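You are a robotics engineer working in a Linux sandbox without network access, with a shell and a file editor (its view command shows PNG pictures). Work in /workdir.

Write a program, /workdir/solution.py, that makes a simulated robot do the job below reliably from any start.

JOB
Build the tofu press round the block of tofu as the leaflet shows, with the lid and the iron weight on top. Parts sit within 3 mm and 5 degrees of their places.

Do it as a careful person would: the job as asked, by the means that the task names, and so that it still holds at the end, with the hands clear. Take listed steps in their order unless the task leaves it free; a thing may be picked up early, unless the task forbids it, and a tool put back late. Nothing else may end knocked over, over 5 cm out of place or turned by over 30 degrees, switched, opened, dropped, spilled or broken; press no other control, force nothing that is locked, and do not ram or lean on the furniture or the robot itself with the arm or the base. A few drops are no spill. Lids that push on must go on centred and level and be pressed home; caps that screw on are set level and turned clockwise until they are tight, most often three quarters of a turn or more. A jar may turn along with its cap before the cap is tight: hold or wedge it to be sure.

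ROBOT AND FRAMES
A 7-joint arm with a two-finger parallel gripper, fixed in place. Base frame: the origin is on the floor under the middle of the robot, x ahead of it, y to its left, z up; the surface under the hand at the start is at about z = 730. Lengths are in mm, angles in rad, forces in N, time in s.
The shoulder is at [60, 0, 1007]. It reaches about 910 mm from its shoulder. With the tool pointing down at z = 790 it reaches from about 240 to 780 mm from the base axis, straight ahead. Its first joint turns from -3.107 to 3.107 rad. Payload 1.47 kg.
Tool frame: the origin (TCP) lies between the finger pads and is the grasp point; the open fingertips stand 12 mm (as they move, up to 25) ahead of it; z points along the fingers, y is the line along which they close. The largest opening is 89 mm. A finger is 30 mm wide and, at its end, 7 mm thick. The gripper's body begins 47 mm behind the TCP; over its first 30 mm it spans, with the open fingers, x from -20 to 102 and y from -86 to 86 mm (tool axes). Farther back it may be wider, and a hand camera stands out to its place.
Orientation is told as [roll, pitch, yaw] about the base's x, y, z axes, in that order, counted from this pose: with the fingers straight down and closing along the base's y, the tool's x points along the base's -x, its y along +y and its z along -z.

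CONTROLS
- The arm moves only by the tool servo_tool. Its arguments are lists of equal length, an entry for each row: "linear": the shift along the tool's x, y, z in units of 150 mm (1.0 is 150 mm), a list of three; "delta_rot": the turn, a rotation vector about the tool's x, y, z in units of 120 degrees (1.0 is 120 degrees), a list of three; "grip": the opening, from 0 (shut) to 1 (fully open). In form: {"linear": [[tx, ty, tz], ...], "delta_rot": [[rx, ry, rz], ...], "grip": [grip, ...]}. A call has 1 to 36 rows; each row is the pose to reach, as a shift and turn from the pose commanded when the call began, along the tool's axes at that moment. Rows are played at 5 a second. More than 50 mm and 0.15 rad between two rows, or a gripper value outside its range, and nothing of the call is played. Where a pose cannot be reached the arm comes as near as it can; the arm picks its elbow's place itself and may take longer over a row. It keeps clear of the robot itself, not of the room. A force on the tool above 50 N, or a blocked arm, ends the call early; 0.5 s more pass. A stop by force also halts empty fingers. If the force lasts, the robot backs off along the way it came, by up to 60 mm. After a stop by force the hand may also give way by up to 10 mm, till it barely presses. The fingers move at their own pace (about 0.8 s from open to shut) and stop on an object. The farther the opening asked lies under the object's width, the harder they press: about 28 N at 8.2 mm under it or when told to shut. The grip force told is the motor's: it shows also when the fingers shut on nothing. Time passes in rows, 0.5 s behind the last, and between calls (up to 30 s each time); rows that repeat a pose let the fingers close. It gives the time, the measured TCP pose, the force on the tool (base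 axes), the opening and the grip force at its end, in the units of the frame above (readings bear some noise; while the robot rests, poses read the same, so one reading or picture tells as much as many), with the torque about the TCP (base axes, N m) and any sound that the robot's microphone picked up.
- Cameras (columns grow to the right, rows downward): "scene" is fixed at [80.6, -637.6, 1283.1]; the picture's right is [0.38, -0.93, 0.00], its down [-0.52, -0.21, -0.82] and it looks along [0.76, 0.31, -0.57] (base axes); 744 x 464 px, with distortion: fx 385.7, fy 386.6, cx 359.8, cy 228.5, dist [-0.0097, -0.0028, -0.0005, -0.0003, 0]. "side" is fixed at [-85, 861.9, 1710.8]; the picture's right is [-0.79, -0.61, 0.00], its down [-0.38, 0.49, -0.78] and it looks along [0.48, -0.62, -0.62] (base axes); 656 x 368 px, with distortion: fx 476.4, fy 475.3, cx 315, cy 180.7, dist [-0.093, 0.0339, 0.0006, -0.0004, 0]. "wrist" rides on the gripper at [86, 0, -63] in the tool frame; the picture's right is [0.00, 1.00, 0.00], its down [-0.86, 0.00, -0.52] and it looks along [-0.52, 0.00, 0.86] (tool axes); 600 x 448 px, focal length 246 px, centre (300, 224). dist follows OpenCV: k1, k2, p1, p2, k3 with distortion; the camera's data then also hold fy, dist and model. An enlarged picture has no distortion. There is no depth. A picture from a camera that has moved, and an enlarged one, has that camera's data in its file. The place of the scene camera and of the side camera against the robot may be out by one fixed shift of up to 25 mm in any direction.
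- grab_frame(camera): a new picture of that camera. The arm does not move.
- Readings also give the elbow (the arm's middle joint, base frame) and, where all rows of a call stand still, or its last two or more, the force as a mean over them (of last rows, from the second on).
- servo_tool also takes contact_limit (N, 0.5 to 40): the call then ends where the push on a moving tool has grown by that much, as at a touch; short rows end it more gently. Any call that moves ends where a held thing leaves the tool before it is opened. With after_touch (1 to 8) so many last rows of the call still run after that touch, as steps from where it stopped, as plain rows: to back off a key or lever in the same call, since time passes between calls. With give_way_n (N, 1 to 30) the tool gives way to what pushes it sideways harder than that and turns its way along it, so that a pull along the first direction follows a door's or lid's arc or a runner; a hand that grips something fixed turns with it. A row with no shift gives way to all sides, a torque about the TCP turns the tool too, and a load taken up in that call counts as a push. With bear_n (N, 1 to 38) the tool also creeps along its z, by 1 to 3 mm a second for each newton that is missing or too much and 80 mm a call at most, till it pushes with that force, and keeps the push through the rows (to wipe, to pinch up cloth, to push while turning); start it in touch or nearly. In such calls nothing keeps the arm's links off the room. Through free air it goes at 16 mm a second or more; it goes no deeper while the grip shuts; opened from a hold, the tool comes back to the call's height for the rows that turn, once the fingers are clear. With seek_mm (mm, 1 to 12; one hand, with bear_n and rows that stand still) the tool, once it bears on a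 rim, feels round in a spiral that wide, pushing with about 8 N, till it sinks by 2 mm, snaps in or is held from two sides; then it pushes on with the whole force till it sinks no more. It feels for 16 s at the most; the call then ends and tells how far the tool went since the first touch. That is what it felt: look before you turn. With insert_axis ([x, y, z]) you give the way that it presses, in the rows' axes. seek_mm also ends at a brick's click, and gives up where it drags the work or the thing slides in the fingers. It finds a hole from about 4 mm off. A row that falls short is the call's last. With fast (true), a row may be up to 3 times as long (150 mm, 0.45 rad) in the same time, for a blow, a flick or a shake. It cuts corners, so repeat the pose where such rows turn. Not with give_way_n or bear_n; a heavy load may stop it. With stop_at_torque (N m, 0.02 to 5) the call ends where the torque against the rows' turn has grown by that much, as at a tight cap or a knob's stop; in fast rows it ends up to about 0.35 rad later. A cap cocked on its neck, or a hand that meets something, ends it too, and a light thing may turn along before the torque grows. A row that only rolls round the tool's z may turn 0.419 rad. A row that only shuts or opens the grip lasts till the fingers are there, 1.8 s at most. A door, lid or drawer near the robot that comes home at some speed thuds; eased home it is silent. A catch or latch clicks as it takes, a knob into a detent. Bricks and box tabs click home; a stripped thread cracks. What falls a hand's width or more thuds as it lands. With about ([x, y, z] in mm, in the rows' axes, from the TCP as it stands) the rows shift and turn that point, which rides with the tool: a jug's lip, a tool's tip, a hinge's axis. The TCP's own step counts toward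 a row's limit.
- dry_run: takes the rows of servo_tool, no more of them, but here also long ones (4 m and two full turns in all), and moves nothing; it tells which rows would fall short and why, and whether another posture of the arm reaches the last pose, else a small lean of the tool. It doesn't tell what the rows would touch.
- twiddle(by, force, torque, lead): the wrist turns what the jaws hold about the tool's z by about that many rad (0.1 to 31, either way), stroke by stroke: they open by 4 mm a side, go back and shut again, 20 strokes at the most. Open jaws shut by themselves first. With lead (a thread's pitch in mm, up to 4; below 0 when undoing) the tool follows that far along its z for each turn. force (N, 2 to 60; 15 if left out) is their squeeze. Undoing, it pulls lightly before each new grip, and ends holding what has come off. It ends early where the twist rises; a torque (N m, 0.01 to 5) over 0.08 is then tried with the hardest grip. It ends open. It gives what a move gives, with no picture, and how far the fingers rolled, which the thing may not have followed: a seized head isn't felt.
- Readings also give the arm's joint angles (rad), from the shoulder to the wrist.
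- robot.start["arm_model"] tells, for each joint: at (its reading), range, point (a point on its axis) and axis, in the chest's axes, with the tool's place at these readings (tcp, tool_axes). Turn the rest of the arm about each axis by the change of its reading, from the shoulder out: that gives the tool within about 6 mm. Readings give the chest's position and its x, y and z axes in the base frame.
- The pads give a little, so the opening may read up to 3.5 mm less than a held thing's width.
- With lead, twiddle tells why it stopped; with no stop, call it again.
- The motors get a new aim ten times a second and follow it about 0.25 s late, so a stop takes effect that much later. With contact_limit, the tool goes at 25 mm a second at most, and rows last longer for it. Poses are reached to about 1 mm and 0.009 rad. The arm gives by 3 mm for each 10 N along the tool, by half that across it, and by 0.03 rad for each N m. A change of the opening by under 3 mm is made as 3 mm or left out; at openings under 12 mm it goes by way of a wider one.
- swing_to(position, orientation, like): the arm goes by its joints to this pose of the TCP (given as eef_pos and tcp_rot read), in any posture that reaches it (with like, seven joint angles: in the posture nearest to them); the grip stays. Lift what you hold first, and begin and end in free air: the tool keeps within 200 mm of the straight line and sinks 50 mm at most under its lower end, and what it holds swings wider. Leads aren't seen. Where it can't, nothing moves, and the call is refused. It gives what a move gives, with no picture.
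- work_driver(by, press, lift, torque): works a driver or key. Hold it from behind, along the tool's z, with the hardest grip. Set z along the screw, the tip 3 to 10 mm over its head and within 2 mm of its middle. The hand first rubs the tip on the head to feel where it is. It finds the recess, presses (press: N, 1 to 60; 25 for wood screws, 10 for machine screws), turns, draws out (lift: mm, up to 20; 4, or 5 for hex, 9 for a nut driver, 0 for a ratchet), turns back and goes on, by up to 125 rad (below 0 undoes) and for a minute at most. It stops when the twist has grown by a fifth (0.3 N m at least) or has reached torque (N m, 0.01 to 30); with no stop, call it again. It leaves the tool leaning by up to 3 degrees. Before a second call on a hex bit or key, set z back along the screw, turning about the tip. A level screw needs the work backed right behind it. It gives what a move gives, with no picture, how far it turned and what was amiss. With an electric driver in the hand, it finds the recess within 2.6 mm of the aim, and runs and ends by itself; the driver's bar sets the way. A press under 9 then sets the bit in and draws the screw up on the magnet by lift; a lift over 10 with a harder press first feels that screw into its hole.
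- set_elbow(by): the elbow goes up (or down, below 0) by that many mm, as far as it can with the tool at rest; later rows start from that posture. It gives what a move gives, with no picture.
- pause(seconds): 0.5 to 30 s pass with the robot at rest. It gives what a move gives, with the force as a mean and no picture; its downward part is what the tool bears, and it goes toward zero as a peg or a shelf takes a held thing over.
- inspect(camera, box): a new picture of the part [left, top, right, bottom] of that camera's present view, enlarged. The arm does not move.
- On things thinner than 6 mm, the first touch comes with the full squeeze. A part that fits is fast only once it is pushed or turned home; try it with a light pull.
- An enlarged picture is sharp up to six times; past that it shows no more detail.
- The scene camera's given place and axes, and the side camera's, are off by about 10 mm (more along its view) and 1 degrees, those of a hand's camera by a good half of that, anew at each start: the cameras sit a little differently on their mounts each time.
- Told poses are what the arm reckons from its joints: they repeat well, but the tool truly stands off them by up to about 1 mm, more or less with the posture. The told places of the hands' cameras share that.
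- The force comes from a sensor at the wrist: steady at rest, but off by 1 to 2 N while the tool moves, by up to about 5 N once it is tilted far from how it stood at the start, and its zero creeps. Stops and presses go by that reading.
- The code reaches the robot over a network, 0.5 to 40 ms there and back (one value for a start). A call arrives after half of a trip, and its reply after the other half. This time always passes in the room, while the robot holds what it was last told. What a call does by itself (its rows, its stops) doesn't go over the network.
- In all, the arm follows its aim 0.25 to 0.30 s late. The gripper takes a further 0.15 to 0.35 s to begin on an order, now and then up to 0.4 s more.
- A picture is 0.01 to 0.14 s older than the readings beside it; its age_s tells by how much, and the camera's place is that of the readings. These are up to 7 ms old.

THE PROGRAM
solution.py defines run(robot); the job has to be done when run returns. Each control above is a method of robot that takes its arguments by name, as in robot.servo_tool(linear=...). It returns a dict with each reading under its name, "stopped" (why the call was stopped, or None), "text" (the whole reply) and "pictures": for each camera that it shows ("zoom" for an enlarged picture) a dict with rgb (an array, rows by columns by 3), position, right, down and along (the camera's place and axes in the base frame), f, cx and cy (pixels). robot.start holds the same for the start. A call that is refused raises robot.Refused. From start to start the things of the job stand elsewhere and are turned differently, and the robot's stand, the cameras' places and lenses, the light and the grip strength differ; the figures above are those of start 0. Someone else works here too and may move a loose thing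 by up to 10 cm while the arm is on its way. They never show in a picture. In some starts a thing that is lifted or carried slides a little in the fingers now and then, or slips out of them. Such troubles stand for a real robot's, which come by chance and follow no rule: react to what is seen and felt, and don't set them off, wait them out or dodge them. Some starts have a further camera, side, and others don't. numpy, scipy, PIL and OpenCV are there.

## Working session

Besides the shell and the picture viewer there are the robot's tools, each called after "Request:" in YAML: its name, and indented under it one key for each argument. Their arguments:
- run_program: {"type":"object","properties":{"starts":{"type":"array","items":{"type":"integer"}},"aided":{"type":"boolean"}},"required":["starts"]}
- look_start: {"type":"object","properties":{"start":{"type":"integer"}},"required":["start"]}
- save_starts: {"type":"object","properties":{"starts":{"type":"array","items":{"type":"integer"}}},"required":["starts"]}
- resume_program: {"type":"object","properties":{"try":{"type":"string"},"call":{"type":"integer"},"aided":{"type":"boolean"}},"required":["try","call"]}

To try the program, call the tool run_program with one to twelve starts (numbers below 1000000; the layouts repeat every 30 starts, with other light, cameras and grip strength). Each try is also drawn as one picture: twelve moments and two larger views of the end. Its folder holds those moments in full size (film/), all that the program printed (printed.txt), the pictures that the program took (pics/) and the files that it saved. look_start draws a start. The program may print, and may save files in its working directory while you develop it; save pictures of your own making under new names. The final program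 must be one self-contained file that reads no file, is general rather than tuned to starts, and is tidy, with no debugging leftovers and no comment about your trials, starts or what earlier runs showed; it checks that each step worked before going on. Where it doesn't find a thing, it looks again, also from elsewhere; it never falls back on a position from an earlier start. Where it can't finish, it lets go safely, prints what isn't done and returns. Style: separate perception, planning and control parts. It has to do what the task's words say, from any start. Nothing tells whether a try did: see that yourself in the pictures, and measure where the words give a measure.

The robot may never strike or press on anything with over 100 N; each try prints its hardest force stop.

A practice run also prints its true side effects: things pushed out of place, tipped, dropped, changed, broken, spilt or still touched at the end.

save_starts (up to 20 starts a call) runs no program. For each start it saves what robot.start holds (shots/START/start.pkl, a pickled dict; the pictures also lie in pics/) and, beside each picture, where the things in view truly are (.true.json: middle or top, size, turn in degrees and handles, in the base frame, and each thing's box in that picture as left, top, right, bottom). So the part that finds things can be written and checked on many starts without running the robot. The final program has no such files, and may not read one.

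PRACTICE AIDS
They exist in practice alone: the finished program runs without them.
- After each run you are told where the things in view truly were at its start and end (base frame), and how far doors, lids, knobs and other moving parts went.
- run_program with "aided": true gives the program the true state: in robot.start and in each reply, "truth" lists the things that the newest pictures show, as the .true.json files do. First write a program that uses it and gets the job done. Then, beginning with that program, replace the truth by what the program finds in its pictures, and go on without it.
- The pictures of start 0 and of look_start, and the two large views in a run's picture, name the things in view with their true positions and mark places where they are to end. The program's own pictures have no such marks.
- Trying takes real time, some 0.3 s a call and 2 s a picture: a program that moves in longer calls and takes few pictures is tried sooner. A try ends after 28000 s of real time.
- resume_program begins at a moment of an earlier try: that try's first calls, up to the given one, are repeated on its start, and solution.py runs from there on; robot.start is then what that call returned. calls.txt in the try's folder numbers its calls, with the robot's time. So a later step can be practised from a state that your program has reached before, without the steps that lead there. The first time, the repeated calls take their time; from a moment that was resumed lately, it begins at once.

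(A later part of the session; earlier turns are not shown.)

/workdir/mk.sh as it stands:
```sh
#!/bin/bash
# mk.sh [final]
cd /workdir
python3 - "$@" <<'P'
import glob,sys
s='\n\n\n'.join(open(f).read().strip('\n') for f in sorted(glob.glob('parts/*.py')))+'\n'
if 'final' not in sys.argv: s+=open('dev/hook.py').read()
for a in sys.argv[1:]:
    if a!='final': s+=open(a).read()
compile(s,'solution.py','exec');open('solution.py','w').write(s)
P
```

Request:
run_program:
  starts: [240,241,242,243,244,245,246,247,248,249,250,251]

```text
start 240: the program ran to its end; ended at 789 s after 448 calls; force stops 0; side effects: none; picture: runs/070_start240/film.png
truly, at the start (base frame, mm): grooved stone slab middle [660.0, 30.0, 743.0], turned 66.0 degrees; firm tofu block middle [387.0, 31.0, 754.0], turned -17.0 degrees; long mould board middle [658.0, 294.0, 777.0], turned -121.0 degrees; short mould board middle [569.0, 347.0, 773.0], turned -121.0 degrees; long mould board middle [703.0, 268.0, 777.0], turned -121.0 degrees; short mould board middle [613.0, 320.0, 773.0], turned -121.0 degrees; pressing lid middle [682.0, -251.0, 765.0], turned -84.0 degrees; iron ring weight middle [601.0, -315.0, 745.0], turned 179.0 degrees; blue tofu plate middle [555.0, -190.0, 734.0], turned -90.0 degrees
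truly, at the end (base frame, mm): grooved stone slab middle [660.0, 30.0, 743.0], turned 66.0 degrees; firm tofu block middle [659.0, 30.0, 780.0], turned 67.0 degrees; long mould board middle [693.0, 15.0, 787.0], turned -114.0 degrees; short mould board middle [685.0, 87.0, 791.0], turned 156.0 degrees; long mould board middle [626.0, 44.0, 787.0], turned -114.0 degrees; short mould board middle [634.0, -27.0, 791.0], turned -24.0 degrees; pressing lid middle [659.0, 30.0, 839.0], turned -113.0 degrees; iron ring weight middle [659.0, 31.0, 831.0], turned -177.0 degrees; leaflet middle [926.0, -17.0, 863.0], turned -90.0 degrees; blue tofu plate middle [555.0, -190.0, 734.0], turned -90.0 degrees; board holder middle [636.0, 307.0, 740.0], turned -121.0 degrees
Trying again: the short board slipped out of the fingers.
Trying again: the fingers met something on their way to the short board.
Trying again: the lid is not where it was.
Done: the press is built, with the lid and the weight on top.

start 241: the program ran to its end; ended at 489 s after 311 calls; force stops 0; side effects: none; picture: runs/070_start241/film.png
truly, at the start (base frame, mm): grooved stone slab middle [467.0, 138.0, 743.0], turned -108.0 degrees; firm tofu block middle [441.0, -81.0, 762.0], turned 147.0 degrees; long mould board middle [535.0, 436.0, 777.0], turned -61.0 degrees; short mould board middle [443.0, 386.0, 773.0], turned -61.0 degrees; long mould board middle [581.0, 461.0, 777.0], turned -61.0 degrees; short mould board middle [489.0, 411.0, 773.0], turned -61.0 degrees; pressing lid middle [751.0, -153.0, 765.0], turned 135.0 degrees; iron ring weight middle [657.0, 183.0, 745.0], turned -49.0 degrees; blue tofu plate middle [498.0, -111.0, 734.0], turned -87.0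 degrees; board holder middle [512.0, 423.0, 740.0], turned -61.0 degrees
truly, at the end (base frame, mm): grooved stone slab middle [467.0, 138.0, 743.0], turned -108.0 degrees; firm tofu block middle [466.0, 138.0, 780.0], turned -108.0 degrees; long mould board middle [501.0, 126.0, 787.0], turned -108.0 degrees; short mould board middle [486.0, 197.0, 791.0], turned 162.0 degrees; long mould board middle [432.0, 149.0, 787.0], turned -108.0 degrees; short mould board middle [447.0, 78.0, 791.0], turned 162.0 degrees; pressing lid middle [468.0, 138.0, 839.0], turned -108.0 degrees; iron ring weight middle [469.0, 138.0, 831.0], turned -80.0 degrees; blue tofu plate middle [499.0, -111.0, 734.0], turned -87.0 degrees; board holder middle [512.0, 423.0, 740.0], turned -61.0 degrees
Done: the press is built, with the lid and the weight on top.

start 242: the program ran to its end; ended at 512 s after 317 calls; force stops 0; side effects: none; picture: runs/070_start242/film.png
truly, at the start (base frame, mm): grooved stone slab middle [513.0, 75.0, 743.0], turned -27.0 degrees; firm tofu block middle [410.0, -113.0, 763.0], turned 116.0 degrees; long mould board middle [617.0, 339.0, 777.0], turned -93.0 degrees; short mould board middle [514.0, 345.0, 773.0], turned -93.0 degrees; long mould board middle [669.0, 336.0, 777.0], turned -93.0 degrees; short mould board middle [566.0, 342.0, 773.0], turned -93.0 degrees; pressing lid middle [748.0, -180.0, 765.0], turned 85.0 degrees; iron ring weight middle [716.0, 55.0, 745.0], turned -75.0 degrees; board holder middle [592.0, 341.0, 740.0], turned -93.0 degrees
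truly, at the end (base frame, mm): grooved stone slab middle [513.0, 75.0, 743.0], turned -27.0 degrees; firm tofu block middle [513.0, 75.0, 780.0], turned 153.0 degrees; long mould board middle [529.0, 108.0, 787.0], turned 153.0 degrees; short mould board middle [457.0, 104.0, 791.0], turned 63.0 degrees; long mould board middle [496.0, 43.0, 787.0], turned -27.0 degrees; short mould board middle [569.0, 47.0, 791.0], turned -117.0 degrees; pressing lid middle [512.0, 74.0, 839.0], turned 153.0 degrees; iron ring weight middle [512.0, 74.0, 831.0], turned -17.0 degrees; blue tofu plate middle [454.0, -154.0, 734.0], turned -98.0 degrees; board holder middle [592.0, 341.0, 740.0], turned -93.0 degrees; leaflet middle [923.0, 55.0, 863.0], turned -96.0 degrees
Trying again: the short board is not where it was.
Done: the press is built, with the lid and the weight on top.

start 243: the program ran to its end; ended at 529 s after 314 calls; force stops 0; side effects: none; picture: runs/070_start243/film.png
truly, at the start (base frame, mm): grooved stone slab middle [511.0, -15.0, 743.0], turned 173.0 degrees; firm tofu block middle [746.0, 31.0, 754.0], turned 111.0 degrees; long mould board middle [637.0, 244.0, 777.0], turned -115.0 degrees; short mould board middle [542.0, 287.0, 773.0], turned -115.0 degrees; long mould board middle [684.0, 222.0, 777.0], turned -115.0 degrees; short mould board middle [590.0, 266.0, 773.0], turned -115.0 degrees; pressing lid middle [841.0, -354.0, 765.0], turned -172.0 degrees; iron ring weight middle [664.0, -271.0, 745.0], turned 110.0 degrees; board holder middle [613.0, 255.0, 740.0], turned -115.0 degrees
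truly, at the end (base frame, mm): grooved stone slab middle [511.0, -15.0, 743.0], turned 173.0 degrees; firm tofu block middle [511.0, -15.0, 780.0], turned 173.0 degrees; long mould board middle [516.0, 21.0, 787.0], turned 173.0 degrees; short mould board middle [573.0, -23.0, 791.0], turned 83.0 degrees; long mould board middle [506.0, -51.0, 787.0], turned 172.0 degrees; short mould board middle [449.0, -7.0, 791.0], turned -98.0 degrees; pressing lid middle [511.0, -16.0, 839.0], turned 173.0 degrees; iron ring weight middle [511.0, -17.0, 831.0], turned -137.0 degrees; blue tofu plate middle [555.0, -240.0, 734.0], turned -90.0 degrees; board holder middle [615.0, 254.0, 740.0], turned -115.0 degrees; leaflet middle [921.0, -52.0, 863.0], turned -88.0 degrees
Trying again: the lid is not where it was.
Done: the press is built, with the lid and the weight on top.

start 244: the program ran to its end; ended at 481 s after 304 calls; force stops 0; side effects: none; picture: runs/070_start244/film.png
truly, at the start (base frame, mm): grooved stone slab middle [580.0, 90.0, 743.0], turned -90.0 degrees; firm tofu block middle [377.0, -43.0, 754.0], turned -30.0 degrees; long mould board middle [561.0, 328.0, 777.0], turned -76.0 degrees; short mould board middle [460.0, 303.0, 773.0], turned -76.0 degrees; long mould board middle [612.0, 341.0, 777.0], turned -76.0 degrees; short mould board middle [511.0, 316.0, 773.0], turned -76.0 degrees; pressing lid middle [742.0, 116.0, 765.0], turned -62.0 degrees; iron ring weight middle [737.0, -301.0, 745.0], turned 43.0 degrees; blue tofu plate middle [555.0, -140.0, 734.0], turned -90.0 degrees; board holder middle [536.0, 322.0, 740.0], turned -76.0 degrees
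truly, at the end (base frame, mm): grooved stone slab middle [580.0, 90.0, 743.0], turned -90.0 degrees; firm tofu block middle [580.0, 90.0, 780.0], turned 90.0 degrees; long mould board middle [616.0, 90.0, 787.0], turned -90.0 degrees; short mould board middle [579.0, 153.0, 791.0], turned 180.0 degrees; long mould board middle [543.0, 91.0, 787.0], turned -90.0 degrees; short mould board middle [579.0, 28.0, 791.0], turned 180.0 degrees; pressing lid middle [579.0, 90.0, 839.0], turned -90.0 degrees; iron ring weight middle [579.0, 91.0, 831.0], turned 71.0 degrees; blue tofu plate middle [555.0, -140.0, 734.0], turned -90.0 degrees; board holder middle [536.0, 322.0, 740.0], turned -76.0 degrees; leaflet middle [919.0, 11.0, 863.0], turned -91.0 degrees
Done: the press is built, with the lid and the weight on top.

start 245: the program ran to its end; ended at 563 s after 337 calls; force stops 0; side effects: none; picture: runs/070_start245/film.png
truly, at the start (base frame, mm): grooved stone slab middle [397.0, -15.0, 743.0], turned 120.0 degrees; firm tofu block middle [839.0, -363.0, 754.0], turned 124.0 degrees; long mould board middle [678.0, 247.0, 777.0], turned -106.0 degrees; short mould board middle [578.0, 277.0, 773.0], turned -106.0 degrees; long mould board middle [728.0, 233.0, 777.0], turned -106.0 degrees; short mould board middle [628.0, 262.0, 773.0], turned -106.0 degrees; pressing lid middle [745.0, -133.0, 765.0], turned -139.0 degrees; iron ring weight middle [607.0, 1.0, 745.0], turned 65.0 degrees; blue tofu plate middle [555.0, -240.0, 734.0], turned -90.0 degrees
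truly, at the end (base frame, mm): grooved stone slab middle [397.0, -15.0, 743.0], turned 120.0 degrees; firm tofu block middle [397.0, -13.0, 780.0], turned 119.0 degrees; long mould board middle [429.0, 4.0, 787.0], turned 120.0 degrees; short mould board middle [428.0, -68.0, 791.0], turned -150.0 degrees; long mould board middle [365.0, -32.0, 787.0], turned -60.0 degrees; short mould board middle [366.0, 40.0, 791.0], turned -151.0 degrees; pressing lid middle [397.0, -15.0, 839.0], turned -60.0 degrees; iron ring weight middle [396.0, -15.0, 831.0], turned 88.0 degrees; blue tofu plate middle [555.0, -240.0, 734.0], turned -90.0 degrees; board holder middle [654.0, 254.0, 740.0], turned -106.0 degrees
Trying again: the tofu slipped out of the fingers.
Trying again: the lid is not where it was.
Done: the press is built, with the lid and the weight on top.

start 246: the program ran to its end; ended at 464 s after 291 calls; force stops 0; side effects: none; picture: runs/070_start246/film.png
truly, at the start (base frame, mm): grooved stone slab middle [513.0, -2.0, 743.0], turned 2.0 degrees; firm tofu block middle [498.0, -279.0, 760.0], turned -70.0 degrees; long mould board middle [690.0, 224.0, 777.0], turned -91.0 degrees; short mould board middle [586.0, 227.0, 773.0], turned -91.0 degrees; long mould board middle [742.0, 223.0, 777.0], turned -91.0 degrees; short mould board middle [638.0, 226.0, 773.0], turned -91.0 degrees; pressing lid middle [732.0, -29.0, 765.0], turned 87.0 degrees; iron ring weight middle [742.0, -256.0, 745.0], turned -83.0 degrees; board holder middle [664.0, 225.0, 740.0], turned -91.0 degrees
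truly, at the end (base frame, mm): grooved stone slab middle [513.0, -2.0, 743.0], turned 2.0 degrees; firm tofu block middle [513.0, -3.0, 780.0], turned 2.0 degrees; long mould board middle [514.0, -38.0, 787.0], turned -178.0 degrees; short mould board middle [575.0, 0.0, 791.0], turned 92.0 degrees; long mould board middle [511.0, 35.0, 787.0], turned 2.0 degrees; short mould board middle [450.0, -4.0, 791.0], turned 92.0 degrees; pressing lid middle [512.0, -1.0, 839.0], turned 3.0 degrees; iron ring weight middle [513.0, -1.0, 831.0], turned -150.0 degrees; board holder middle [663.0, 225.0, 740.0], turned -91.0 degrees; blue tofu plate middle [596.0, -278.0, 734.0], turned -117.0 degrees; leaflet middle [921.0, -48.0, 863.0], turned -83.0 degrees
Done: the press is built, with the lid and the weight on top.

start 247: the program ran to its end; ended at 660 s after 422 calls; force stops 0; side effects: none; picture: runs/070_start247/film.png
truly, at the start (base frame, mm): grooved stone slab middle [549.0, 39.0, 743.0], turned -76.0 degrees; firm tofu block middle [709.0, 92.0, 754.0], turned 87.0 degrees; long mould board middle [511.0, 326.0, 777.0], turned -69.0 degrees; short mould board middle [414.0, 288.0, 773.0], turned -69.0 degrees; long mould board middle [560.0, 345.0, 777.0], turned -69.0 degrees; short mould board middle [463.0, 307.0, 773.0], turned -69.0 degrees; pressing lid middle [718.0, -100.0, 765.0], turned 130.0 degrees; iron ring weight middle [814.0, -256.0, 745.0], turned 171.0 degrees; board holder middle [487.0, 316.0, 740.0], turned -69.0 degrees
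truly, at the end (base frame, mm): grooved stone slab middle [549.0, 39.0, 743.0], turned -76.0 degrees; firm tofu block middle [549.0, 39.0, 780.0], turned -76.0 degrees; long mould board middle [585.0, 48.0, 787.0], turned 104.0 degrees; short mould board middle [534.0, 100.0, 791.0], turned -166.0 degrees; long mould board middle [514.0, 30.0, 787.0], turned 104.0 degrees; short mould board middle [565.0, -22.0, 791.0], turned -166.0 degrees; pressing lid middle [549.0, 39.0, 839.0], turned 104.0 degrees; iron ring weight middle [548.0, 39.0, 831.0], turned -173.0 degrees; blue tofu plate middle [555.0, -190.0, 734.0], turned -90.0 degrees; board holder middle [487.0, 316.0, 740.0], turned -69.0 degrees; leaflet middle [927.0, 57.0, 863.0], turned -95.0 degrees
Trying again: the short board is not between the fingers.
Done: the press is built, with the lid and the weight on top.

start 248: the program ran to its end; ended at 619 s after 375 calls; force stops 0; side effects: none; picture: runs/070_start248/film.png
truly, at the start (base frame, mm): grooved stone slab middle [671.0, 121.0, 743.0], turned -168.0 degrees; firm tofu block middle [549.0, -258.0, 758.0], turned -11.0 degrees; long mould board middle [573.0, 320.0, 777.0], turned -89.0 degrees; short mould board middle [469.0, 318.0, 773.0], turned -89.0 degrees; long mould board middle [625.0, 320.0, 777.0], turned -89.0 degrees; short mould board middle [521.0, 319.0, 773.0], turned -89.0 degrees; pressing lid middle [475.0, 142.0, 765.0], turned 34.0 degrees; iron ring weight middle [687.0, -292.0, 745.0], turned 56.0 degrees; board holder middle [547.0, 319.0, 740.0], turned -89.0 degrees
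truly, at the end (base frame, mm): grooved stone slab middle [671.0, 121.0, 743.0], turned -168.0 degrees; firm tofu block middle [671.0, 121.0, 780.0], turned 12.0 degrees; long mould board middle [679.0, 85.0, 787.0], turned -168.0 degrees; short mould board middle [733.0, 133.0, 791.0], turned 102.0 degrees; long mould board middle [664.0, 156.0, 787.0], turned -168.0 degrees; short mould board middle [611.0, 107.0, 791.0], turned 102.0 degrees; pressing lid middle [671.0, 121.0, 839.0], turned 13.0 degrees; iron ring weight middle [671.0, 122.0, 831.0], turned 16.0 degrees; leaflet middle [934.0, 24.0, 863.0], turned -92.0 degrees; board holder middle [547.0, 319.0, 740.0], turned -89.0 degrees; blue tofu plate middle [555.0, -139.0, 734.0], turned -91.0 degrees
Trying again: a move ended early (stopped in row 9: the held thing left the tool; the commanded pose is now the measured one).
Trying again: the tofu slipped out of the fingers.
Trying again: the short board slipped out of the fingers.
Done: the press is built, with the lid and the weight on top.

start 249: the program ran to its end; ended at 565 s after 351 calls; force stops 0; side effects: none; picture: runs/070_start249/film.png
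truly, at the start (base frame, mm): grooved stone slab middle [551.0, 76.0, 743.0], turned -88.0 degrees; firm tofu block middle [434.0, -103.0, 759.0], turned -39.0 degrees; long mould board middle [542.0, 305.0, 777.0], turned -84.0 degrees; short mould board middle [439.0, 294.0, 773.0], turned -84.0 degrees; long mould board middle [594.0, 310.0, 777.0], turned -84.0 degrees; short mould board middle [491.0, 300.0, 773.0], turned -84.0 degrees; pressing lid middle [725.0, -76.0, 765.0], turned -146.0 degrees; iron ring weight middle [684.0, -316.0, 745.0], turned 134.0 degrees; blue tofu plate middle [506.0, -192.0, 734.0], turned -105.0 degrees; board holder middle [517.0, 302.0, 740.0], turned -84.0 degrees
truly, at the end (base frame, mm): grooved stone slab middle [551.0, 76.0, 743.0], turned -88.0 degrees; firm tofu block middle [552.0, 75.0, 780.0], turned 92.0 degrees; long mould board middle [588.0, 77.0, 787.0], turned -88.0 degrees; short mould board middle [555.0, 13.0, 791.0], turned -178.0 degrees; long mould board middle [515.0, 74.0, 787.0], turned -88.0 degrees; short mould board middle [549.0, 138.0, 791.0], turned -177.0 degrees; pressing lid middle [551.0, 76.0, 839.0], turned -87.0 degrees; iron ring weight middle [551.0, 76.0, 831.0], turned 170.0 degrees; board holder middle [517.0, 302.0, 740.0], turned -85.0 degrees; blue tofu plate middle [506.0, -192.0, 734.0], turned -105.0 degrees; leaflet middle [974.0, 129.0, 863.0], turned -97.0 degrees
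Trying again: the lid slipped out of the fingers.
Done: the press is built, with the lid and the weight on top.

start 250: the program ran to its end; ended at 512 s after 320 calls; force stops 0; side effects: none; picture: runs/070_start250/film.png
truly, at the start (base frame, mm): grooved stone slab middle [540.0, 57.0, 743.0], turned 101.0 degrees; firm tofu block middle [736.0, 165.0, 754.0], turned 9.0 degrees; long mould board middle [548.0, 326.0, 777.0], turned -111.0 degrees; short mould board middle [451.0, 364.0, 773.0], turned -111.0 degrees; long mould board middle [597.0, 307.0, 777.0], turned -111.0 degrees; short mould board middle [500.0, 345.0, 773.0], turned -111.0 degrees; pressing lid middle [732.0, -81.0, 765.0], turned 138.0 degrees; iron ring weight middle [349.0, -49.0, 745.0], turned 89.0 degrees; blue tofu plate middle [555.0, -190.0, 734.0], turned -90.0 degrees
truly, at the end (base frame, mm): grooved stone slab middle [540.0, 57.0, 743.0], turned 101.0 degrees; firm tofu block middle [540.0, 57.0, 780.0], turned -80.0 degrees; long mould board middle [576.0, 65.0, 787.0], turned 101.0 degrees; short mould board middle [552.0, -4.0, 791.0], turned -169.0 degrees; long mould board middle [504.0, 51.0, 787.0], turned 101.0 degrees; short mould board middle [528.0, 120.0, 791.0], turned -169.0 degrees; pressing lid middle [539.0, 58.0, 839.0], turned 100.0 degrees; iron ring weight middle [539.0, 57.0, 831.0], turned 129.0 degrees; blue tofu plate middle [555.0, -190.0, 734.0], turned -90.0 degrees; board holder middle [524.0, 336.0, 740.0], turned -111.0 degrees; leaflet middle [953.0, 61.0, 863.0], turned -91.0 degrees
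Trying again: the ring weight slipped out of the fingers.
Done: the press is built, with the lid and the weight on top.

start 251: the program ran to its end; ended at 493 s after 314 calls; force stops 0; side effects: none; picture: runs/070_start251/film.png
truly, at the start (base frame, mm): grooved stone slab middle [626.0, 92.0, 743.0], turned 118.0 degrees; firm tofu block middle [511.0, -214.0, 763.0], turned 94.0 degrees; long mould board middle [636.0, 381.0, 777.0], turned -57.0 degrees; short mould board middle [549.0, 324.0, 773.0], turned -57.0 degrees; long mould board middle [679.0, 409.0, 777.0], turned -57.0 degrees; short mould board middle [592.0, 352.0, 773.0], turned -57.0 degrees; pressing lid middle [715.0, -134.0, 765.0], turned -109.0 degrees; iron ring weight middle [511.0, -378.0, 745.0], turned 34.0 degrees; board holder middle [614.0, 367.0, 740.0], turned -57.0 degrees
truly, at the end (base frame, mm): grooved stone slab middle [626.0, 92.0, 743.0], turned 118.0 degrees; firm tofu block middle [626.0, 92.0, 780.0], turned 118.0 degrees; long mould board middle [658.0, 109.0, 787.0], turned 118.0 degrees; short mould board middle [656.0, 37.0, 791.0], turned -152.0 degrees; long mould board middle [594.0, 75.0, 787.0], turned 118.0 degrees; short mould board middle [596.0, 147.0, 791.0], turned -152.0 degrees; pressing lid middle [625.0, 91.0, 839.0], turned -62.0 degrees; iron ring weight middle [626.0, 91.0, 831.0], turned 103.0 degrees; leaflet middle [919.0, 207.0, 863.0], turned -83.0 degrees; blue tofu plate middle [519.0, -168.0, 734.0], turned -96.0 degrees; board holder middle [613.0, 366.0, 740.0], turned -57.0 degrees
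Done: the press is built, with the lid and the weight on top.
```

View /workdir/runs/070_start240/film.png

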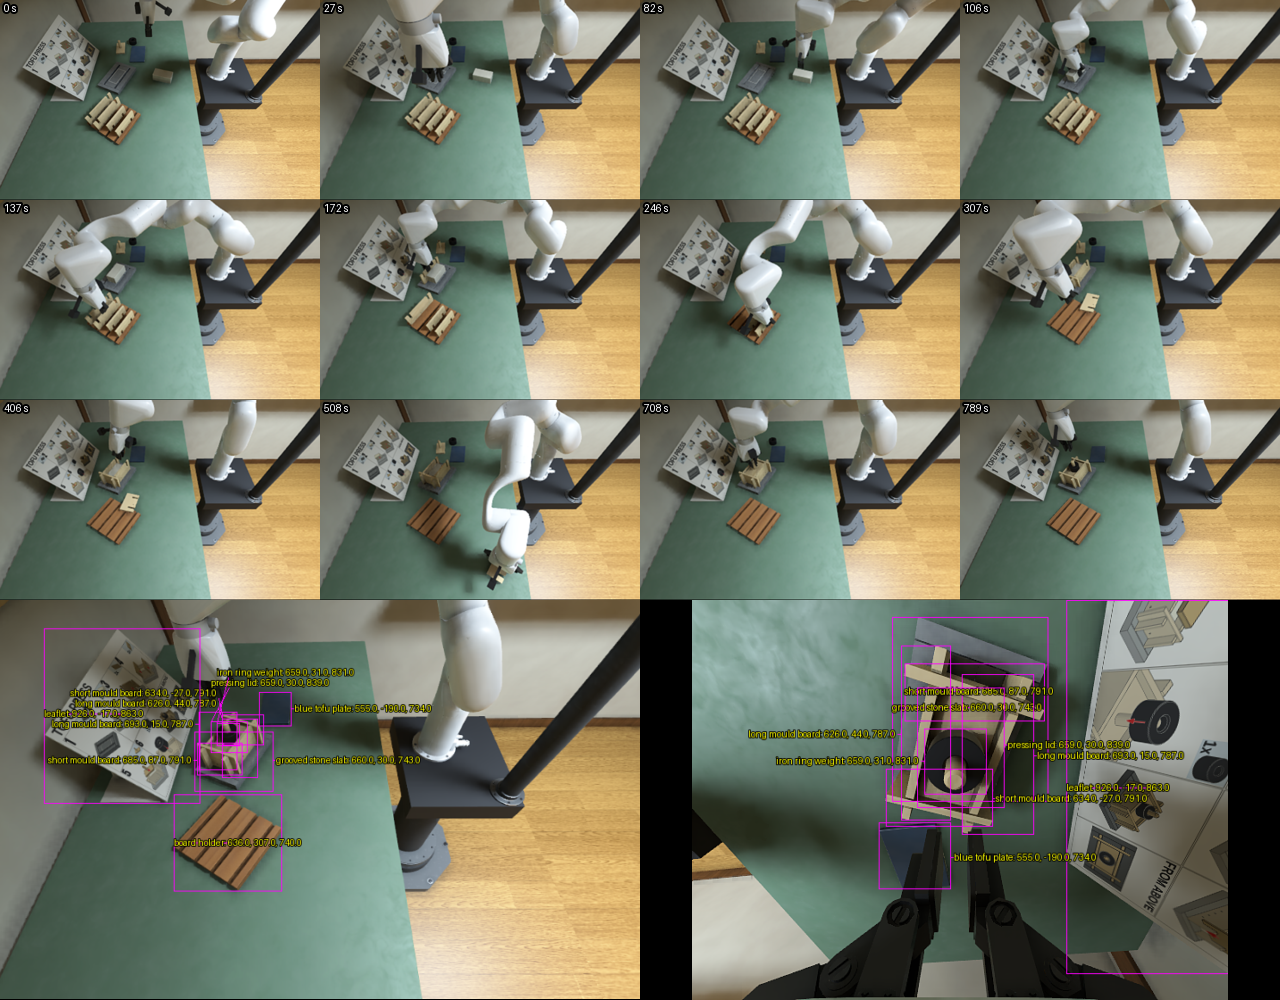

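```bash
cd /workdir; ./sm 070_start240 070_start248 070_start247 | cut -c1-140; ls runs/070_start240
```

```text
== 070_start240
> survey 
> take tofu insert w56.0 grasp (0.0 0.0 -16.4 | 0.0 0.0 0.0) spare 71 [387.2 31.4 776.2]
  HOME seat tofu True (0.3 -0.6 -1.2 | -0.0 -0.0 -0.0)
> take long board insert w9.0 grasp (-20.0 0.0 9.3 | 0.0 0.0 0.0) spare 37 [658.9 294.2 814.5]
   #100 r24 {'bear_n': 2.5} t168.6 pos [701.2  34.1 833.4] F [0.4 1.4 2.3] w 8.6 gf 23.1  
  HOME seat long board True (-0.5 -0.3 -0.0 | 0.1 0.2 0.1)
> take long board insert w9.0 grasp (-18.9 0.0 10.3 | 0.0 5.0 0.0) spare 27 [703.6 267.7 814.5]
  HOME seat long board True (-1.0 0.5 -0.4 | -0.1 0.2 -0.0)
> take short board insert w9.0 grasp (0.0 0.0 9.3 | 0.0 0.0 0.0) spare 105 [569.5 347.3 806.5]
  HOME seat short board True (-0.4 -0.5 -0.2 | -0.4 0.3 -0.0)
> take short board insert w9.0 grasp (0.0 0.0 9.3 | 0.0 0.0 0.0) spare 82 [614.2 320.7 806.5]
   #194 r10  t301.6 pos [612.6 319.4 926.1] F [0.1 0.2 0.2] w 0.0 gf 18.4 stopped in row 10: the held thing left the tool; the commanded pos
> take_stock short board
> views_round short board
  HOME forget_knocked long board True (0.6 0.1 -1.1 | -0.1 0.3 -0.3)
  HOME forget_knocked long board True (0.3 0.0 -0.9 | -0.4 0.2 -0.2)
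  HOME forget_knocked short board True (0.8 -2.3 0.3 | 0.0 0.2 -0.0)
> survey short board
> take short board rest w19.6 grasp (51.2 24.7 -36.4 | -31.3 -31.3 -85.9) spare 3 [599.7 206.1 749.0]
! Trouble in take the fingers met something on their way to the short board
> take_stock short board
> views_round short board
  HOME forget_knocked long board True (-0.0 -0.3 -1.0 | -0.2 -0.0 -0.1)
  HOME forget_knocked long board True (0.5 0.3 -0.3 | -0.0 -0.3 -0.1)
  HOME forget_knocked short board True (-0.3 -0.2 -1.3 | -0.2 0.5 -0.0)
> take short board rest w70.0 grasp (0.0 15.6 -35.0 | 0.0 127.2 127.2) spare 217 [599.4 204.5 749.1]
> set_down short board
> take short board rest w19.6 grasp (-51.2 24.7 -36.4 | -31.3 -31.3 -85.9) spare 166 [350.3 502.5 733.5]
> set_down short board
> take short board insert w9.0 grasp (0.0 0.0 9.3 | 0.0 0.0 180.0) spare 126 [360.0 250.0 799.0]
  HOME seat short board True (0.6 0.1 -0.2 | 0.0 0.0 -0.0)
> take lid insert w18.0 grasp (0.0 0.0 45.0 | 0.0 0.0 90.0) spare 53 [682.8 -251.1 741.1]
! Trouble in take the lid is not where it was
> take_stock lid
> views_round lid
  HOME forget_knocked long board True (-0.9 -0.1 -2.4 | -0.3 0.0 -0.0)
  HOME forget_knocked long board True (-0.6 0.2 -2.5 | -0.0 -0.1 -0.0)
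  HOME forget_knocked short board True (-0.3 1.8 -0.5 | -0.3 0.0 -0.0)
  HOME forget_knocked short board True (-1.2 2.5 -0.7 | -0.2 0.8 -0.6)
> take lid insert w18.0 grasp (0.2 0.4 46.0 | -2.6 4.5 59.9) spare 16 [715.8 -321.4 742.7]
  HOME seat lid True (-0.7 0.0 -0.1 | 0.1 -0.0 -0.0)
> take ring weight insert w56.0 grasp (0.0 0.0 -1.4 | 0.0 0.0 150.0) spare 99 [601.1 -314.8 758.5]
  HOME seat ring weight True (-0.1 -0.0 0.5 | -0.2 -0.0 -0.0)
> views_round ring weight
real 1015.295789909363
== 070_start248
> survey 
> take tofu insert w56.0 grasp (0.0 0.0 -16.4 | 0.0 0.0 0.0) spare 157 [547.6 -262.1 780.1]
   #45 r10  t97.6 pos [ 548.4 -261.   867.3] F [-0.9  0.3  0.6] w 53.6 gf 1.9 stopped in row 9: the held thing left the tool; the commanded 
> take_stock tofu
> views_round tofu
> take tofu insert w56.0 grasp (0.0 0.0 -16.4 | 0.0 0.0 0.0) spare 158 [548.5 -260.4 780.7]
  HOME seat tofu True (-1.5 0.5 -0.7 | -0.1 0.3 -0.1)
  HOME adopt tofu False (2.2 -0.5 -1.0 | -0.0 -0.1 0.0)
> views_round tofu
   #117 r17 {'bear_n': 3.5} t206.2 pos [668.1 121.  823.4] F [ 0.2 -0.3  2.5] w 0.0 gf 21.5  
> take long board insert w9.0 grasp (-20.0 0.0 9.3 | 0.0 0.0 0.0) spare 106 [573.2 319.4 813.7]
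   #151 r24 {'bear_n': 2.5} t259.8 pos [700.3  88.9 836.4] F [-1.4 -0.1  2.4] w 8.7 gf 27.8  
  HOME seat long board True (-0.6 -0.1 -0.2 | 0.0 0.2 0.0)
> take long board insert w9.0 grasp (-20.0 0.0 9.3 | 0.0 0.0 0.0) spare 62 [625.2 319.9 813.7]
  HOME seat long board True (-0.1 0.1 -0.8 | 0.0 -0.1 0.0)
> take short board insert w9.0 grasp (0.0 0.0 9.3 | 0.0 0.0 0.0) spare 203 [469.2 318.3 805.7]
   #214 r27  t351.3 pos [509.4 290.5 928.5] F [-0.3  0.2 -0.1] w 0.0 gf 22.2 stopped in row 5: the held thing left the tool; the commanded p
! Trouble in insert the short board slipped out of the fingers
> take_stock short board
> views_round short board
  HOME forget_knocked long board True (0.4 -0.2 -0.9 | -0.1 -0.1 0.0)
  HOME forget_knocked long board True (0.8 -0.7 -1.2 | -0.4 -0.3 0.5)
> take short board insert w9.0 grasp (0.0 0.0 9.3 | 0.0 0.0 180.0)(0.0 3.6 0.1 | -3.0 0.0 0.0) spare 212 [487.9 293.8 819.0]
  HOME seat short board True (0.7 0.6 -0.5 | 0.2 0.0 0.0)
> take short board insert w9.0 grasp (0.0 0.0 9.3 | 0.0 0.0 0.0) spare 161 [521.2 319.0 807.4]
   #292 r24 {'bear_n': 2.5} t493.4 pos [609.9 107.5 839.1] F [-0.4  0.  -0.4] w 8.7 gf 27.9  
  HOME seat short board True (-0.6 0.0 -0.7 | -0.4 0.1 0.1)
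> take lid insert w18.0 grasp (0.0 0.0 45.0 | 0.0 0.0 105.0) spare 179 [473.7 142.0 740.8]
  HOME seat lid True (-0.2 -0.1 0.4 | 0.0 -0.1 -0.0)
> take ring weight insert w56.0 grasp (0.0 0.0 -1.4 | 0.0 0.0 165.0) spare 34 [686.1 -291.8 758.0]
  HOME seat ring weight True (-0.7 0.1 0.4 | 0.0 -0.2 0.0)
> views_round ring weight
real 788.634068202972
== 070_start247
> survey 
> take tofu insert w56.0 grasp (0.0 0.0 -16.4 | 0.0 0.0 180.0) spare 69 [708.3 92.4 776.2]
  HOME seat tofu True (0.0 0.3 -0.6 | 0.0 -0.2 -0.1)
> take long board insert w9.0 grasp (-20.0 0.0 9.3 | 0.0 0.0 0.0) spare 160 [510.4 325.4 814.1]
  HOME seat long board True (-0.9 -0.3 0.5 | -0.0 0.3 -0.2)
> take long board insert w9.0 grasp (-20.0 0.0 9.3 | 0.0 0.0 0.0) spare 110 [558.9 344.2 814.1]
   #135 r24 {'bear_n': 2.5} t227.6 pos [517.6  11.5 833. ] F [0.3 2.1 2.7] w 8.8 gf 27.4  
  HOME seat long board True (-0.3 -0.7 -1.0 | 0.0 0.0 -0.6)
> unfold long board
> take short board insert w9.0 grasp (0.0 0.0 9.3 | 0.0 0.0 0.0) spare 192 [413.4 287.9 806.1]
  HOME seat short board False (-2.9 -0.0 -0.7 | 0.2 -2.2 -0.1)
> set_down short board
> take short board insert w9.0 grasp (0.0 0.0 9.3 | 0.0 0.0 0.0) spare 96 [350.0 -210.0 799.6]
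   #230 r2  t354.9 pos [ 348.7 -208.1  824.5] F [0.1 0.4 0. ] w 0.0 gf 22.8 stopped in row 2: the held thing left the tool; the commanded po
! Trouble in take the short board is not between the fingers
> take_stock short board
> views_round short board
  HOME forget_knocked long board True (-0.3 0.6 -1.0 | -0.2 -0.0 -0.0)
  HOME forget_knocked long board True (-0.0 0.2 -1.5 | -0.0 -0.1 -0.1)
> take short board insert w9.0 grasp (0.0 0.0 9.3 | 0.0 0.0 0.0) spare 216 [461.9 306.6 806.1]
  HOME seat short board True (-0.7 0.7 -0.6 | 0.3 -0.3 0.3)
> take short board rest w19.6 grasp (51.2 24.7 -36.4 | -31.3 -31.3 -85.9) spare 108 [378.7 -139.7 733.1]
> set_down short board
> take short board insert w9.0 grasp (0.0 0.0 9.3 | 0.0 0.0 0.0) spare 90 [390.0 -100.0 799.6]
  HOME seat short board True (-1.3 -0.0 -0.1 | 0.2 -0.1 -0.6)
> take lid insert w18.0 grasp (0.0 0.0 45.0 | 0.0 0.0 75.0) spare 60 [717.0 -100.0 741.2]
  HOME seat lid True (-0.3 -0.2 -0.4 | -0.1 0.0 0.2)
> take ring weight insert w56.0 grasp (-3.1 0.8 2.0 | -35.7 4.7 161.3) spare 26 [814.3 -255.9 757.3]
  HOME seat ring weight True (-0.3 0.4 0.2 | -0.1 -0.2 0.0)
> views_round ring weight
real 862.579974555969
calls.txt
film
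film.png
joints.npy
log.pkl
log.txt
pics
printed.txt
snaps.pkl
solution.py
```

```bash
cd /workdir; ./mk.sh final; cp solution.py solution_final70.py; tail -12 solution.py; grep -c -E "pickle|development|truth" solution.py; md5sum solution.py
```

```text
            arm.follow(self.planner.rise(arm.aim, 100))


def run(robot):
    job = Job(robot)
    try:
        job.explore()
        job.build()
        print("Done: the press is built, with the lid and the weight on top.")
    except (Stuck, Trouble) as reason:
        job.give_up()
        print(f"Not done, because {reason}. Not in place:", ", ".join(part.name for part in job.scene.loose()))
0
bc925f6e7aed9a177d99813c8261be40  solution.py
```

Request:
run_program:
  starts: [20,21,22,23,24,25,26,27,28,29]

```text
start 20: the program ran to its end; ended at 510 s after 320 calls; force stops 0; side effects: none; picture: runs/071_start20/film.png
truly, at the start (base frame, mm): grooved stone slab middle [428.0, 26.0, 743.0], turned -84.0 degrees; firm tofu block middle [605.0, 19.0, 754.0], turned -85.0 degrees; long mould board middle [683.0, 230.0, 777.0], turned -83.0 degrees; short mould board middle [580.0, 217.0, 773.0], turned -83.0 degrees; long mould board middle [734.0, 236.0, 777.0], turned -83.0 degrees; short mould board middle [631.0, 223.0, 773.0], turned -83.0 degrees; pressing lid middle [698.0, -123.0, 765.0], turned 25.0 degrees; iron ring weight middle [730.0, -360.0, 745.0], turned 147.0 degrees; board holder middle [657.0, 227.0, 740.0], turned -83.0 degrees
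truly, at the end (base frame, mm): grooved stone slab middle [428.0, 26.0, 743.0], turned -84.0 degrees; firm tofu block middle [430.0, 27.0, 780.0], turned -85.0 degrees; long mould board middle [464.0, 29.0, 787.0], turned 96.0 degrees; short mould board middle [422.0, 88.0, 791.0], turned -175.0 degrees; long mould board middle [392.0, 22.0, 787.0], turned 95.0 degrees; short mould board middle [434.0, -36.0, 791.0], turned -175.0 degrees; pressing lid middle [428.0, 26.0, 839.0], turned 95.0 degrees; iron ring weight middle [428.0, 26.0, 831.0], turned -170.0 degrees; blue tofu plate middle [555.0, -190.0, 734.0], turned -90.0 degrees; board holder middle [657.0, 227.0, 740.0], turned -83.0 degrees
Done: the press is built, with the lid and the weight on top.

start 21: the program ran to its end; ended at 460 s after 288 calls; force stops 0; side effects: none; picture: runs/071_start21/film.png
truly, at the start (base frame, mm): grooved stone slab middle [488.0, 105.0, 743.0], turned 139.0 degrees; firm tofu block middle [619.0, -184.0, 760.0], turned 144.0 degrees; long mould board middle [652.0, 381.0, 777.0], turned -81.0 degrees; short mould board middle [549.0, 365.0, 773.0], turned -81.0 degrees; long mould board middle [704.0, 389.0, 777.0], turned -81.0 degrees; short mould board middle [601.0, 373.0, 773.0], turned -81.0 degrees; pressing lid middle [739.0, 166.0, 765.0], turned 61.0 degrees; iron ring weight middle [665.0, -382.0, 745.0], turned -10.0 degrees
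truly, at the end (base frame, mm): grooved stone slab middle [488.0, 105.0, 743.0], turned 139.0 degrees; firm tofu block middle [489.0, 105.0, 780.0], turned 139.0 degrees; long mould board middle [512.0, 132.0, 787.0], turned -41.0 degrees; short mould board middle [536.0, 64.0, 791.0], turned -131.0 degrees; long mould board middle [465.0, 77.0, 787.0], turned -41.0 degrees; short mould board middle [441.0, 146.0, 791.0], turned -131.0 degrees; pressing lid middle [487.0, 104.0, 839.0], turned 140.0 degrees; iron ring weight middle [488.0, 105.0, 831.0], turned 62.0 degrees; board holder middle [626.0, 377.0, 740.0], turned -81.0 degrees; blue tofu plate middle [691.0, -155.0, 734.0], turned -82.0 degrees; leaflet middle [913.0, 97.0, 863.0], turned -90.0 degrees
Done: the press is built, with the lid and the weight on top.

start 22: the program ran to its end; ended at 541 s after 345 calls; force stops 0; side effects: none; picture: runs/071_start22/film.png
truly, at the start (base frame, mm): grooved stone slab middle [510.0, 0.0, 743.0], turned 4.0 degrees; firm tofu block middle [459.0, -245.0, 760.0], turned 86.0 degrees; long mould board middle [549.0, 195.0, 777.0], turned -101.0 degrees; short mould board middle [446.0, 214.0, 773.0], turned -101.0 degrees; long mould board middle [600.0, 185.0, 777.0], turned -101.0 degrees; short mould board middle [498.0, 204.0, 773.0], turned -101.0 degrees; pressing lid middle [757.0, -104.0, 765.0], turned 133.0 degrees; iron ring weight middle [783.0, -316.0, 745.0], turned 96.0 degrees; blue tofu plate middle [546.0, -241.0, 734.0], turned -59.0 degrees
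truly, at the end (base frame, mm): grooved stone slab middle [510.0, 0.0, 743.0], turned 4.0 degrees; firm tofu block middle [510.0, 0.0, 780.0], turned -176.0 degrees; long mould board middle [508.0, 36.0, 787.0], turned -176.0 degrees; short mould board middle [573.0, 4.0, 791.0], turned 94.0 degrees; long mould board middle [513.0, -37.0, 787.0], turned -176.0 degrees; short mould board middle [448.0, -6.0, 791.0], turned 94.0 degrees; pressing lid middle [511.0, 0.0, 839.0], turned -176.0 degrees; iron ring weight middle [511.0, 0.0, 831.0], turned 42.0 degrees; board holder middle [523.0, 200.0, 740.0], turned -101.0 degrees; blue tofu plate middle [546.0, -241.0, 734.0], turned -60.0 degrees
Trying again: the tofu slipped out of the fingers.
Trying again: the lid does not sit in its place.
Done: the press is built, with the lid and the weight on top.

start 23: the program ran to its end; ended at 455 s after 287 calls; force stops 0; side effects: none; picture: runs/071_start23/film.png
truly, at the start (base frame, mm): grooved stone slab middle [657.0, -25.0, 743.0], turned -7.0 degrees; firm tofu block middle [735.0, -177.0, 754.0], turned 169.0 degrees; long mould board middle [690.0, 227.0, 777.0], turned -57.0 degrees; short mould board middle [603.0, 171.0, 773.0], turned -57.0 degrees; long mould board middle [734.0, 256.0, 777.0], turned -57.0 degrees; short mould board middle [647.0, 199.0, 773.0], turned -57.0 degrees; pressing lid middle [649.0, -399.0, 765.0], turned -3.0 degrees; iron ring weight middle [792.0, -333.0, 745.0], turned 102.0 degrees; board holder middle [668.0, 213.0, 740.0], turned -57.0 degrees; blue tofu plate middle [605.0, -240.0, 734.0], turned -90.0 degrees
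truly, at the end (base frame, mm): grooved stone slab middle [657.0, -25.0, 743.0], turned -7.0 degrees; firm tofu block middle [658.0, -25.0, 780.0], turned 173.0 degrees; long mould board middle [653.0, -61.0, 787.0], turned -7.0 degrees; short mould board middle [720.0, -33.0, 791.0], turned 83.0 degrees; long mould board middle [662.0, 11.0, 787.0], turned 173.0 degrees; short mould board middle [595.0, -18.0, 791.0], turned 83.0 degrees; pressing lid middle [657.0, -26.0, 839.0], turned -7.0 degrees; iron ring weight middle [657.0, -26.0, 831.0], turned -171.0 degrees; blue tofu plate middle [605.0, -240.0, 734.0], turned -90.0 degrees; board holder middle [668.0, 213.0, 740.0], turned -57.0 degrees; leaflet middle [955.0, 64.0, 863.0], turned -80.0 degrees
Done: the press is built, with the lid and the weight on top.

start 24: the program ran to its end; ended at 452 s after 287 calls; force stops 0; side effects: none; picture: runs/071_start24/film.png
truly, at the start (base frame, mm): grooved stone slab middle [473.0, 130.0, 743.0], turned 113.0 degrees; firm tofu block middle [438.0, -125.0, 760.0], turned -31.0 degrees; long mould board middle [580.0, 419.0, 777.0], turned -111.0 degrees; short mould board middle [483.0, 457.0, 773.0], turned -111.0 degrees; long mould board middle [629.0, 401.0, 777.0], turned -111.0 degrees; short mould board middle [532.0, 438.0, 773.0], turned -111.0 degrees; pressing lid middle [677.0, -3.0, 765.0], turned 25.0 degrees; iron ring weight middle [750.0, -137.0, 745.0], turned 146.0 degrees; blue tofu plate middle [522.0, -133.0, 734.0], turned -107.0 degrees
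truly, at the end (base frame, mm): grooved stone slab middle [473.0, 130.0, 743.0], turned 113.0 degrees; firm tofu block middle [473.0, 130.0, 780.0], turned -67.0 degrees; long mould board middle [506.0, 145.0, 787.0], turned 113.0 degrees; short mould board middle [498.0, 73.0, 791.0], turned -157.0 degrees; long mould board middle [439.0, 116.0, 787.0], turned 113.0 degrees; short mould board middle [449.0, 188.0, 791.0], turned -157.0 degrees; pressing lid middle [472.0, 131.0, 839.0], turned 114.0 degrees; iron ring weight middle [472.0, 131.0, 831.0], turned -172.0 degrees; blue tofu plate middle [522.0, -133.0, 734.0], turned -107.0 degrees; board holder middle [556.0, 429.0, 740.0], turned -111.0 degrees
Done: the press is built, with the lid and the weight on top.

start 25: the program ran to its end; ended at 482 s after 309 calls; force stops 0; side effects: none; picture: runs/071_start25/film.png
truly, at the start (base frame, mm): grooved stone slab middle [562.0, 63.0, 743.0], turned -89.0 degrees; firm tofu block middle [428.0, -49.0, 754.0], turned 90.0 degrees; long mould board middle [603.0, 403.0, 777.0], turned -59.0 degrees; short mould board middle [514.0, 349.0, 773.0], turned -59.0 degrees; long mould board middle [648.0, 429.0, 777.0], turned -59.0 degrees; short mould board middle [559.0, 376.0, 773.0], turned -59.0 degrees; pressing lid middle [730.0, 67.0, 765.0], turned -94.0 degrees; iron ring weight middle [665.0, -323.0, 745.0], turned -91.0 degrees
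truly, at the end (base frame, mm): grooved stone slab middle [562.0, 63.0, 743.0], turned -89.0 degrees; firm tofu block middle [563.0, 63.0, 780.0], turned 91.0 degrees; long mould board middle [598.0, 63.0, 787.0], turned -89.0 degrees; short mould board middle [560.0, 125.0, 791.0], turned -179.0 degrees; long mould board middle [525.0, 62.0, 787.0], turned 91.0 degrees; short mould board middle [562.0, 0.0, 791.0], turned -179.0 degrees; pressing lid middle [561.0, 63.0, 839.0], turned -88.0 degrees; iron ring weight middle [561.0, 63.0, 831.0], turned -63.0 degrees; blue tofu plate middle [555.0, -140.0, 734.0], turned -90.0 degrees; leaflet middle [934.0, -16.0, 863.0], turned -84.0 degrees; board holder middle [581.0, 389.0, 740.0], turned -59.0 degrees
Trying again: the tofu is not where it was.
Done: the press is built, with the lid and the weight on top.

start 26: the program ran to its end; ended at 495 s after 298 calls; force stops 0; side effects: none; picture: runs/071_start26/film.png
truly, at the start (base frame, mm): grooved stone slab middle [520.0, 49.0, 743.0], turned -166.0 degrees; firm tofu block middle [469.0, -329.0, 754.0], turned -42.0 degrees; long mould board middle [666.0, 264.0, 777.0], turned -85.0 degrees; short mould board middle [563.0, 255.0, 773.0], turned -85.0 degrees; long mould board middle [718.0, 268.0, 777.0], turned -85.0 degrees; short mould board middle [615.0, 260.0, 773.0], turned -85.0 degrees; pressing lid middle [738.0, -8.0, 765.0], turned -180.0 degrees; iron ring weight middle [694.0, -139.0, 745.0], turned -99.0 degrees; blue tofu plate middle [555.0, -190.0, 734.0], turned -90.0 degrees
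truly, at the end (base frame, mm): grooved stone slab middle [520.0, 49.0, 743.0], turned -166.0 degrees; firm tofu block middle [520.0, 49.0, 780.0], turned 15.0 degrees; long mould board middle [511.0, 85.0, 787.0], turned -165.0 degrees; short mould board middle [580.0, 65.0, 791.0], turned 104.0 degrees; long mould board middle [529.0, 14.0, 787.0], turned 15.0 degrees; short mould board middle [460.0, 33.0, 791.0], turned 104.0 degrees; pressing lid middle [521.0, 50.0, 839.0], turned -166.0 degrees; iron ring weight middle [521.0, 51.0, 831.0], turned -168.0 degrees; blue tofu plate middle [555.0, -190.0, 734.0], turned -90.0 degrees; board holder middle [648.0, 262.0, 740.0], turned -85.0 degrees
Done: the press is built, with the lid and the weight on top.

start 27: the program ran to its end; ended at 481 s after 311 calls; force stops 0; side effects: none; picture: runs/071_start27/film.png
truly, at the start (base frame, mm): grooved stone slab middle [490.0, 129.0, 743.0], turned 84.0 degrees; firm tofu block middle [698.0, -196.0, 754.0], turned -83.0 degrees; long mould board middle [598.0, 390.0, 777.0], turned -106.0 degrees; short mould board middle [498.0, 419.0, 773.0], turned -106.0 degrees; long mould board middle [648.0, 375.0, 777.0], turned -106.0 degrees; short mould board middle [548.0, 404.0, 773.0], turned -106.0 degrees; pressing lid middle [661.0, 67.0, 765.0], turned 148.0 degrees; iron ring weight middle [796.0, -144.0, 745.0], turned -163.0 degrees; board holder middle [573.0, 397.0, 740.0], turned -106.0 degrees
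truly, at the end (base frame, mm): grooved stone slab middle [490.0, 129.0, 743.0], turned 84.0 degrees; firm tofu block middle [491.0, 129.0, 780.0], turned 84.0 degrees; long mould board middle [527.0, 126.0, 787.0], turned -96.0 degrees; short mould board middle [497.0, 191.0, 791.0], turned 174.0 degrees; long mould board middle [454.0, 133.0, 787.0], turned -96.0 degrees; short mould board middle [484.0, 67.0, 791.0], turned 174.0 degrees; pressing lid middle [489.0, 129.0, 839.0], turned 86.0 degrees; iron ring weight middle [490.0, 129.0, 831.0], turned -166.0 degrees; blue tofu plate middle [605.0, -90.0, 734.0], turned -90.0 degrees; board holder middle [573.0, 397.0, 740.0], turned -106.0 degrees
Trying again: the tofu slipped out of the fingers.
Done: the press is built, with the lid and the weight on top.

start 28: the program ran to its end; ended at 452 s after 291 calls; force stops 0; side effects: none; picture: runs/071_start28/film.png
truly, at the start (base frame, mm): grooved stone slab middle [585.0, 78.0, 743.0], turned 172.0 degrees; firm tofu block middle [690.0, -88.0, 754.0], turned -173.0 degrees; long mould board middle [576.0, 332.0, 777.0], turned -103.0 degrees; short mould board middle [474.0, 355.0, 773.0], turned -103.0 degrees; long mould board middle [626.0, 320.0, 777.0], turned -103.0 degrees; short mould board middle [525.0, 344.0, 773.0], turned -103.0 degrees; pressing lid middle [728.0, -213.0, 765.0], turned 164.0 degrees; iron ring weight middle [613.0, -319.0, 745.0], turned -73.0 degrees; board holder middle [550.0, 338.0, 740.0], turned -103.0 degrees
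truly, at the end (base frame, mm): grooved stone slab middle [585.0, 78.0, 743.0], turned 172.0 degrees; firm tofu block middle [585.0, 77.0, 780.0], turned 172.0 degrees; long mould board middle [591.0, 115.0, 787.0], turned 172.0 degrees; short mould board middle [648.0, 70.0, 791.0], turned -97.0 degrees; long mould board middle [581.0, 42.0, 787.0], turned 172.0 degrees; short mould board middle [524.0, 87.0, 791.0], turned -98.0 degrees; pressing lid middle [585.0, 78.0, 839.0], turned 172.0 degrees; iron ring weight middle [585.0, 78.0, 831.0], turned 40.0 degrees; blue tofu plate middle [555.0, -190.0, 734.0], turned -90.0 degrees; board holder middle [550.0, 338.0, 740.0], turned -103.0 degrees; leaflet middle [939.0, -25.0, 863.0], turned -93.0 degrees
Done: the press is built, with the lid and the weight on top.

start 29: the program ran to its end; ended at 524 s after 318 calls; force stops 0; side effects: none; picture: runs/071_start29/film.png
truly, at the start (base frame, mm): grooved stone slab middle [522.0, 147.0, 743.0], turned -159.0 degrees; firm tofu block middle [600.0, -140.0, 763.0], turned -100.0 degrees; long mould board middle [521.0, 415.0, 777.0], turned -110.0 degrees; short mould board middle [423.0, 450.0, 773.0], turned -110.0 degrees; long mould board middle [570.0, 398.0, 777.0], turned -110.0 degrees; short mould board middle [472.0, 432.0, 773.0], turned -110.0 degrees; pressing lid middle [738.0, -47.0, 765.0], turned -22.0 degrees; iron ring weight middle [644.0, -310.0, 745.0], turned 19.0 degrees; board holder middle [496.0, 424.0, 740.0], turned -110.0 degrees
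truly, at the end (base frame, mm): grooved stone slab middle [522.0, 147.0, 743.0], turned -159.0 degrees; firm tofu block middle [523.0, 147.0, 780.0], turned 21.0 degrees; long mould board middle [535.0, 113.0, 787.0], turned -159.0 degrees; short mould board middle [580.0, 169.0, 791.0], turned 111.0 degrees; long mould board middle [509.0, 181.0, 787.0], turned -159.0 degrees; short mould board middle [464.0, 124.0, 791.0], turned 111.0 degrees; pressing lid middle [521.0, 147.0, 839.0], turned 21.0 degrees; iron ring weight middle [522.0, 148.0, 831.0], turned -27.0 degrees; blue tofu plate middle [606.0, -66.0, 734.0], turned -92.0 degrees; board holder middle [496.0, 424.0, 740.0], turned -110.0 degrees; leaflet middle [937.0, 147.0, 863.0], turned -90.0 degrees
Trying again: the short board slipped out of the fingers.
Done: the press is built, with the lid and the weight on top.
```

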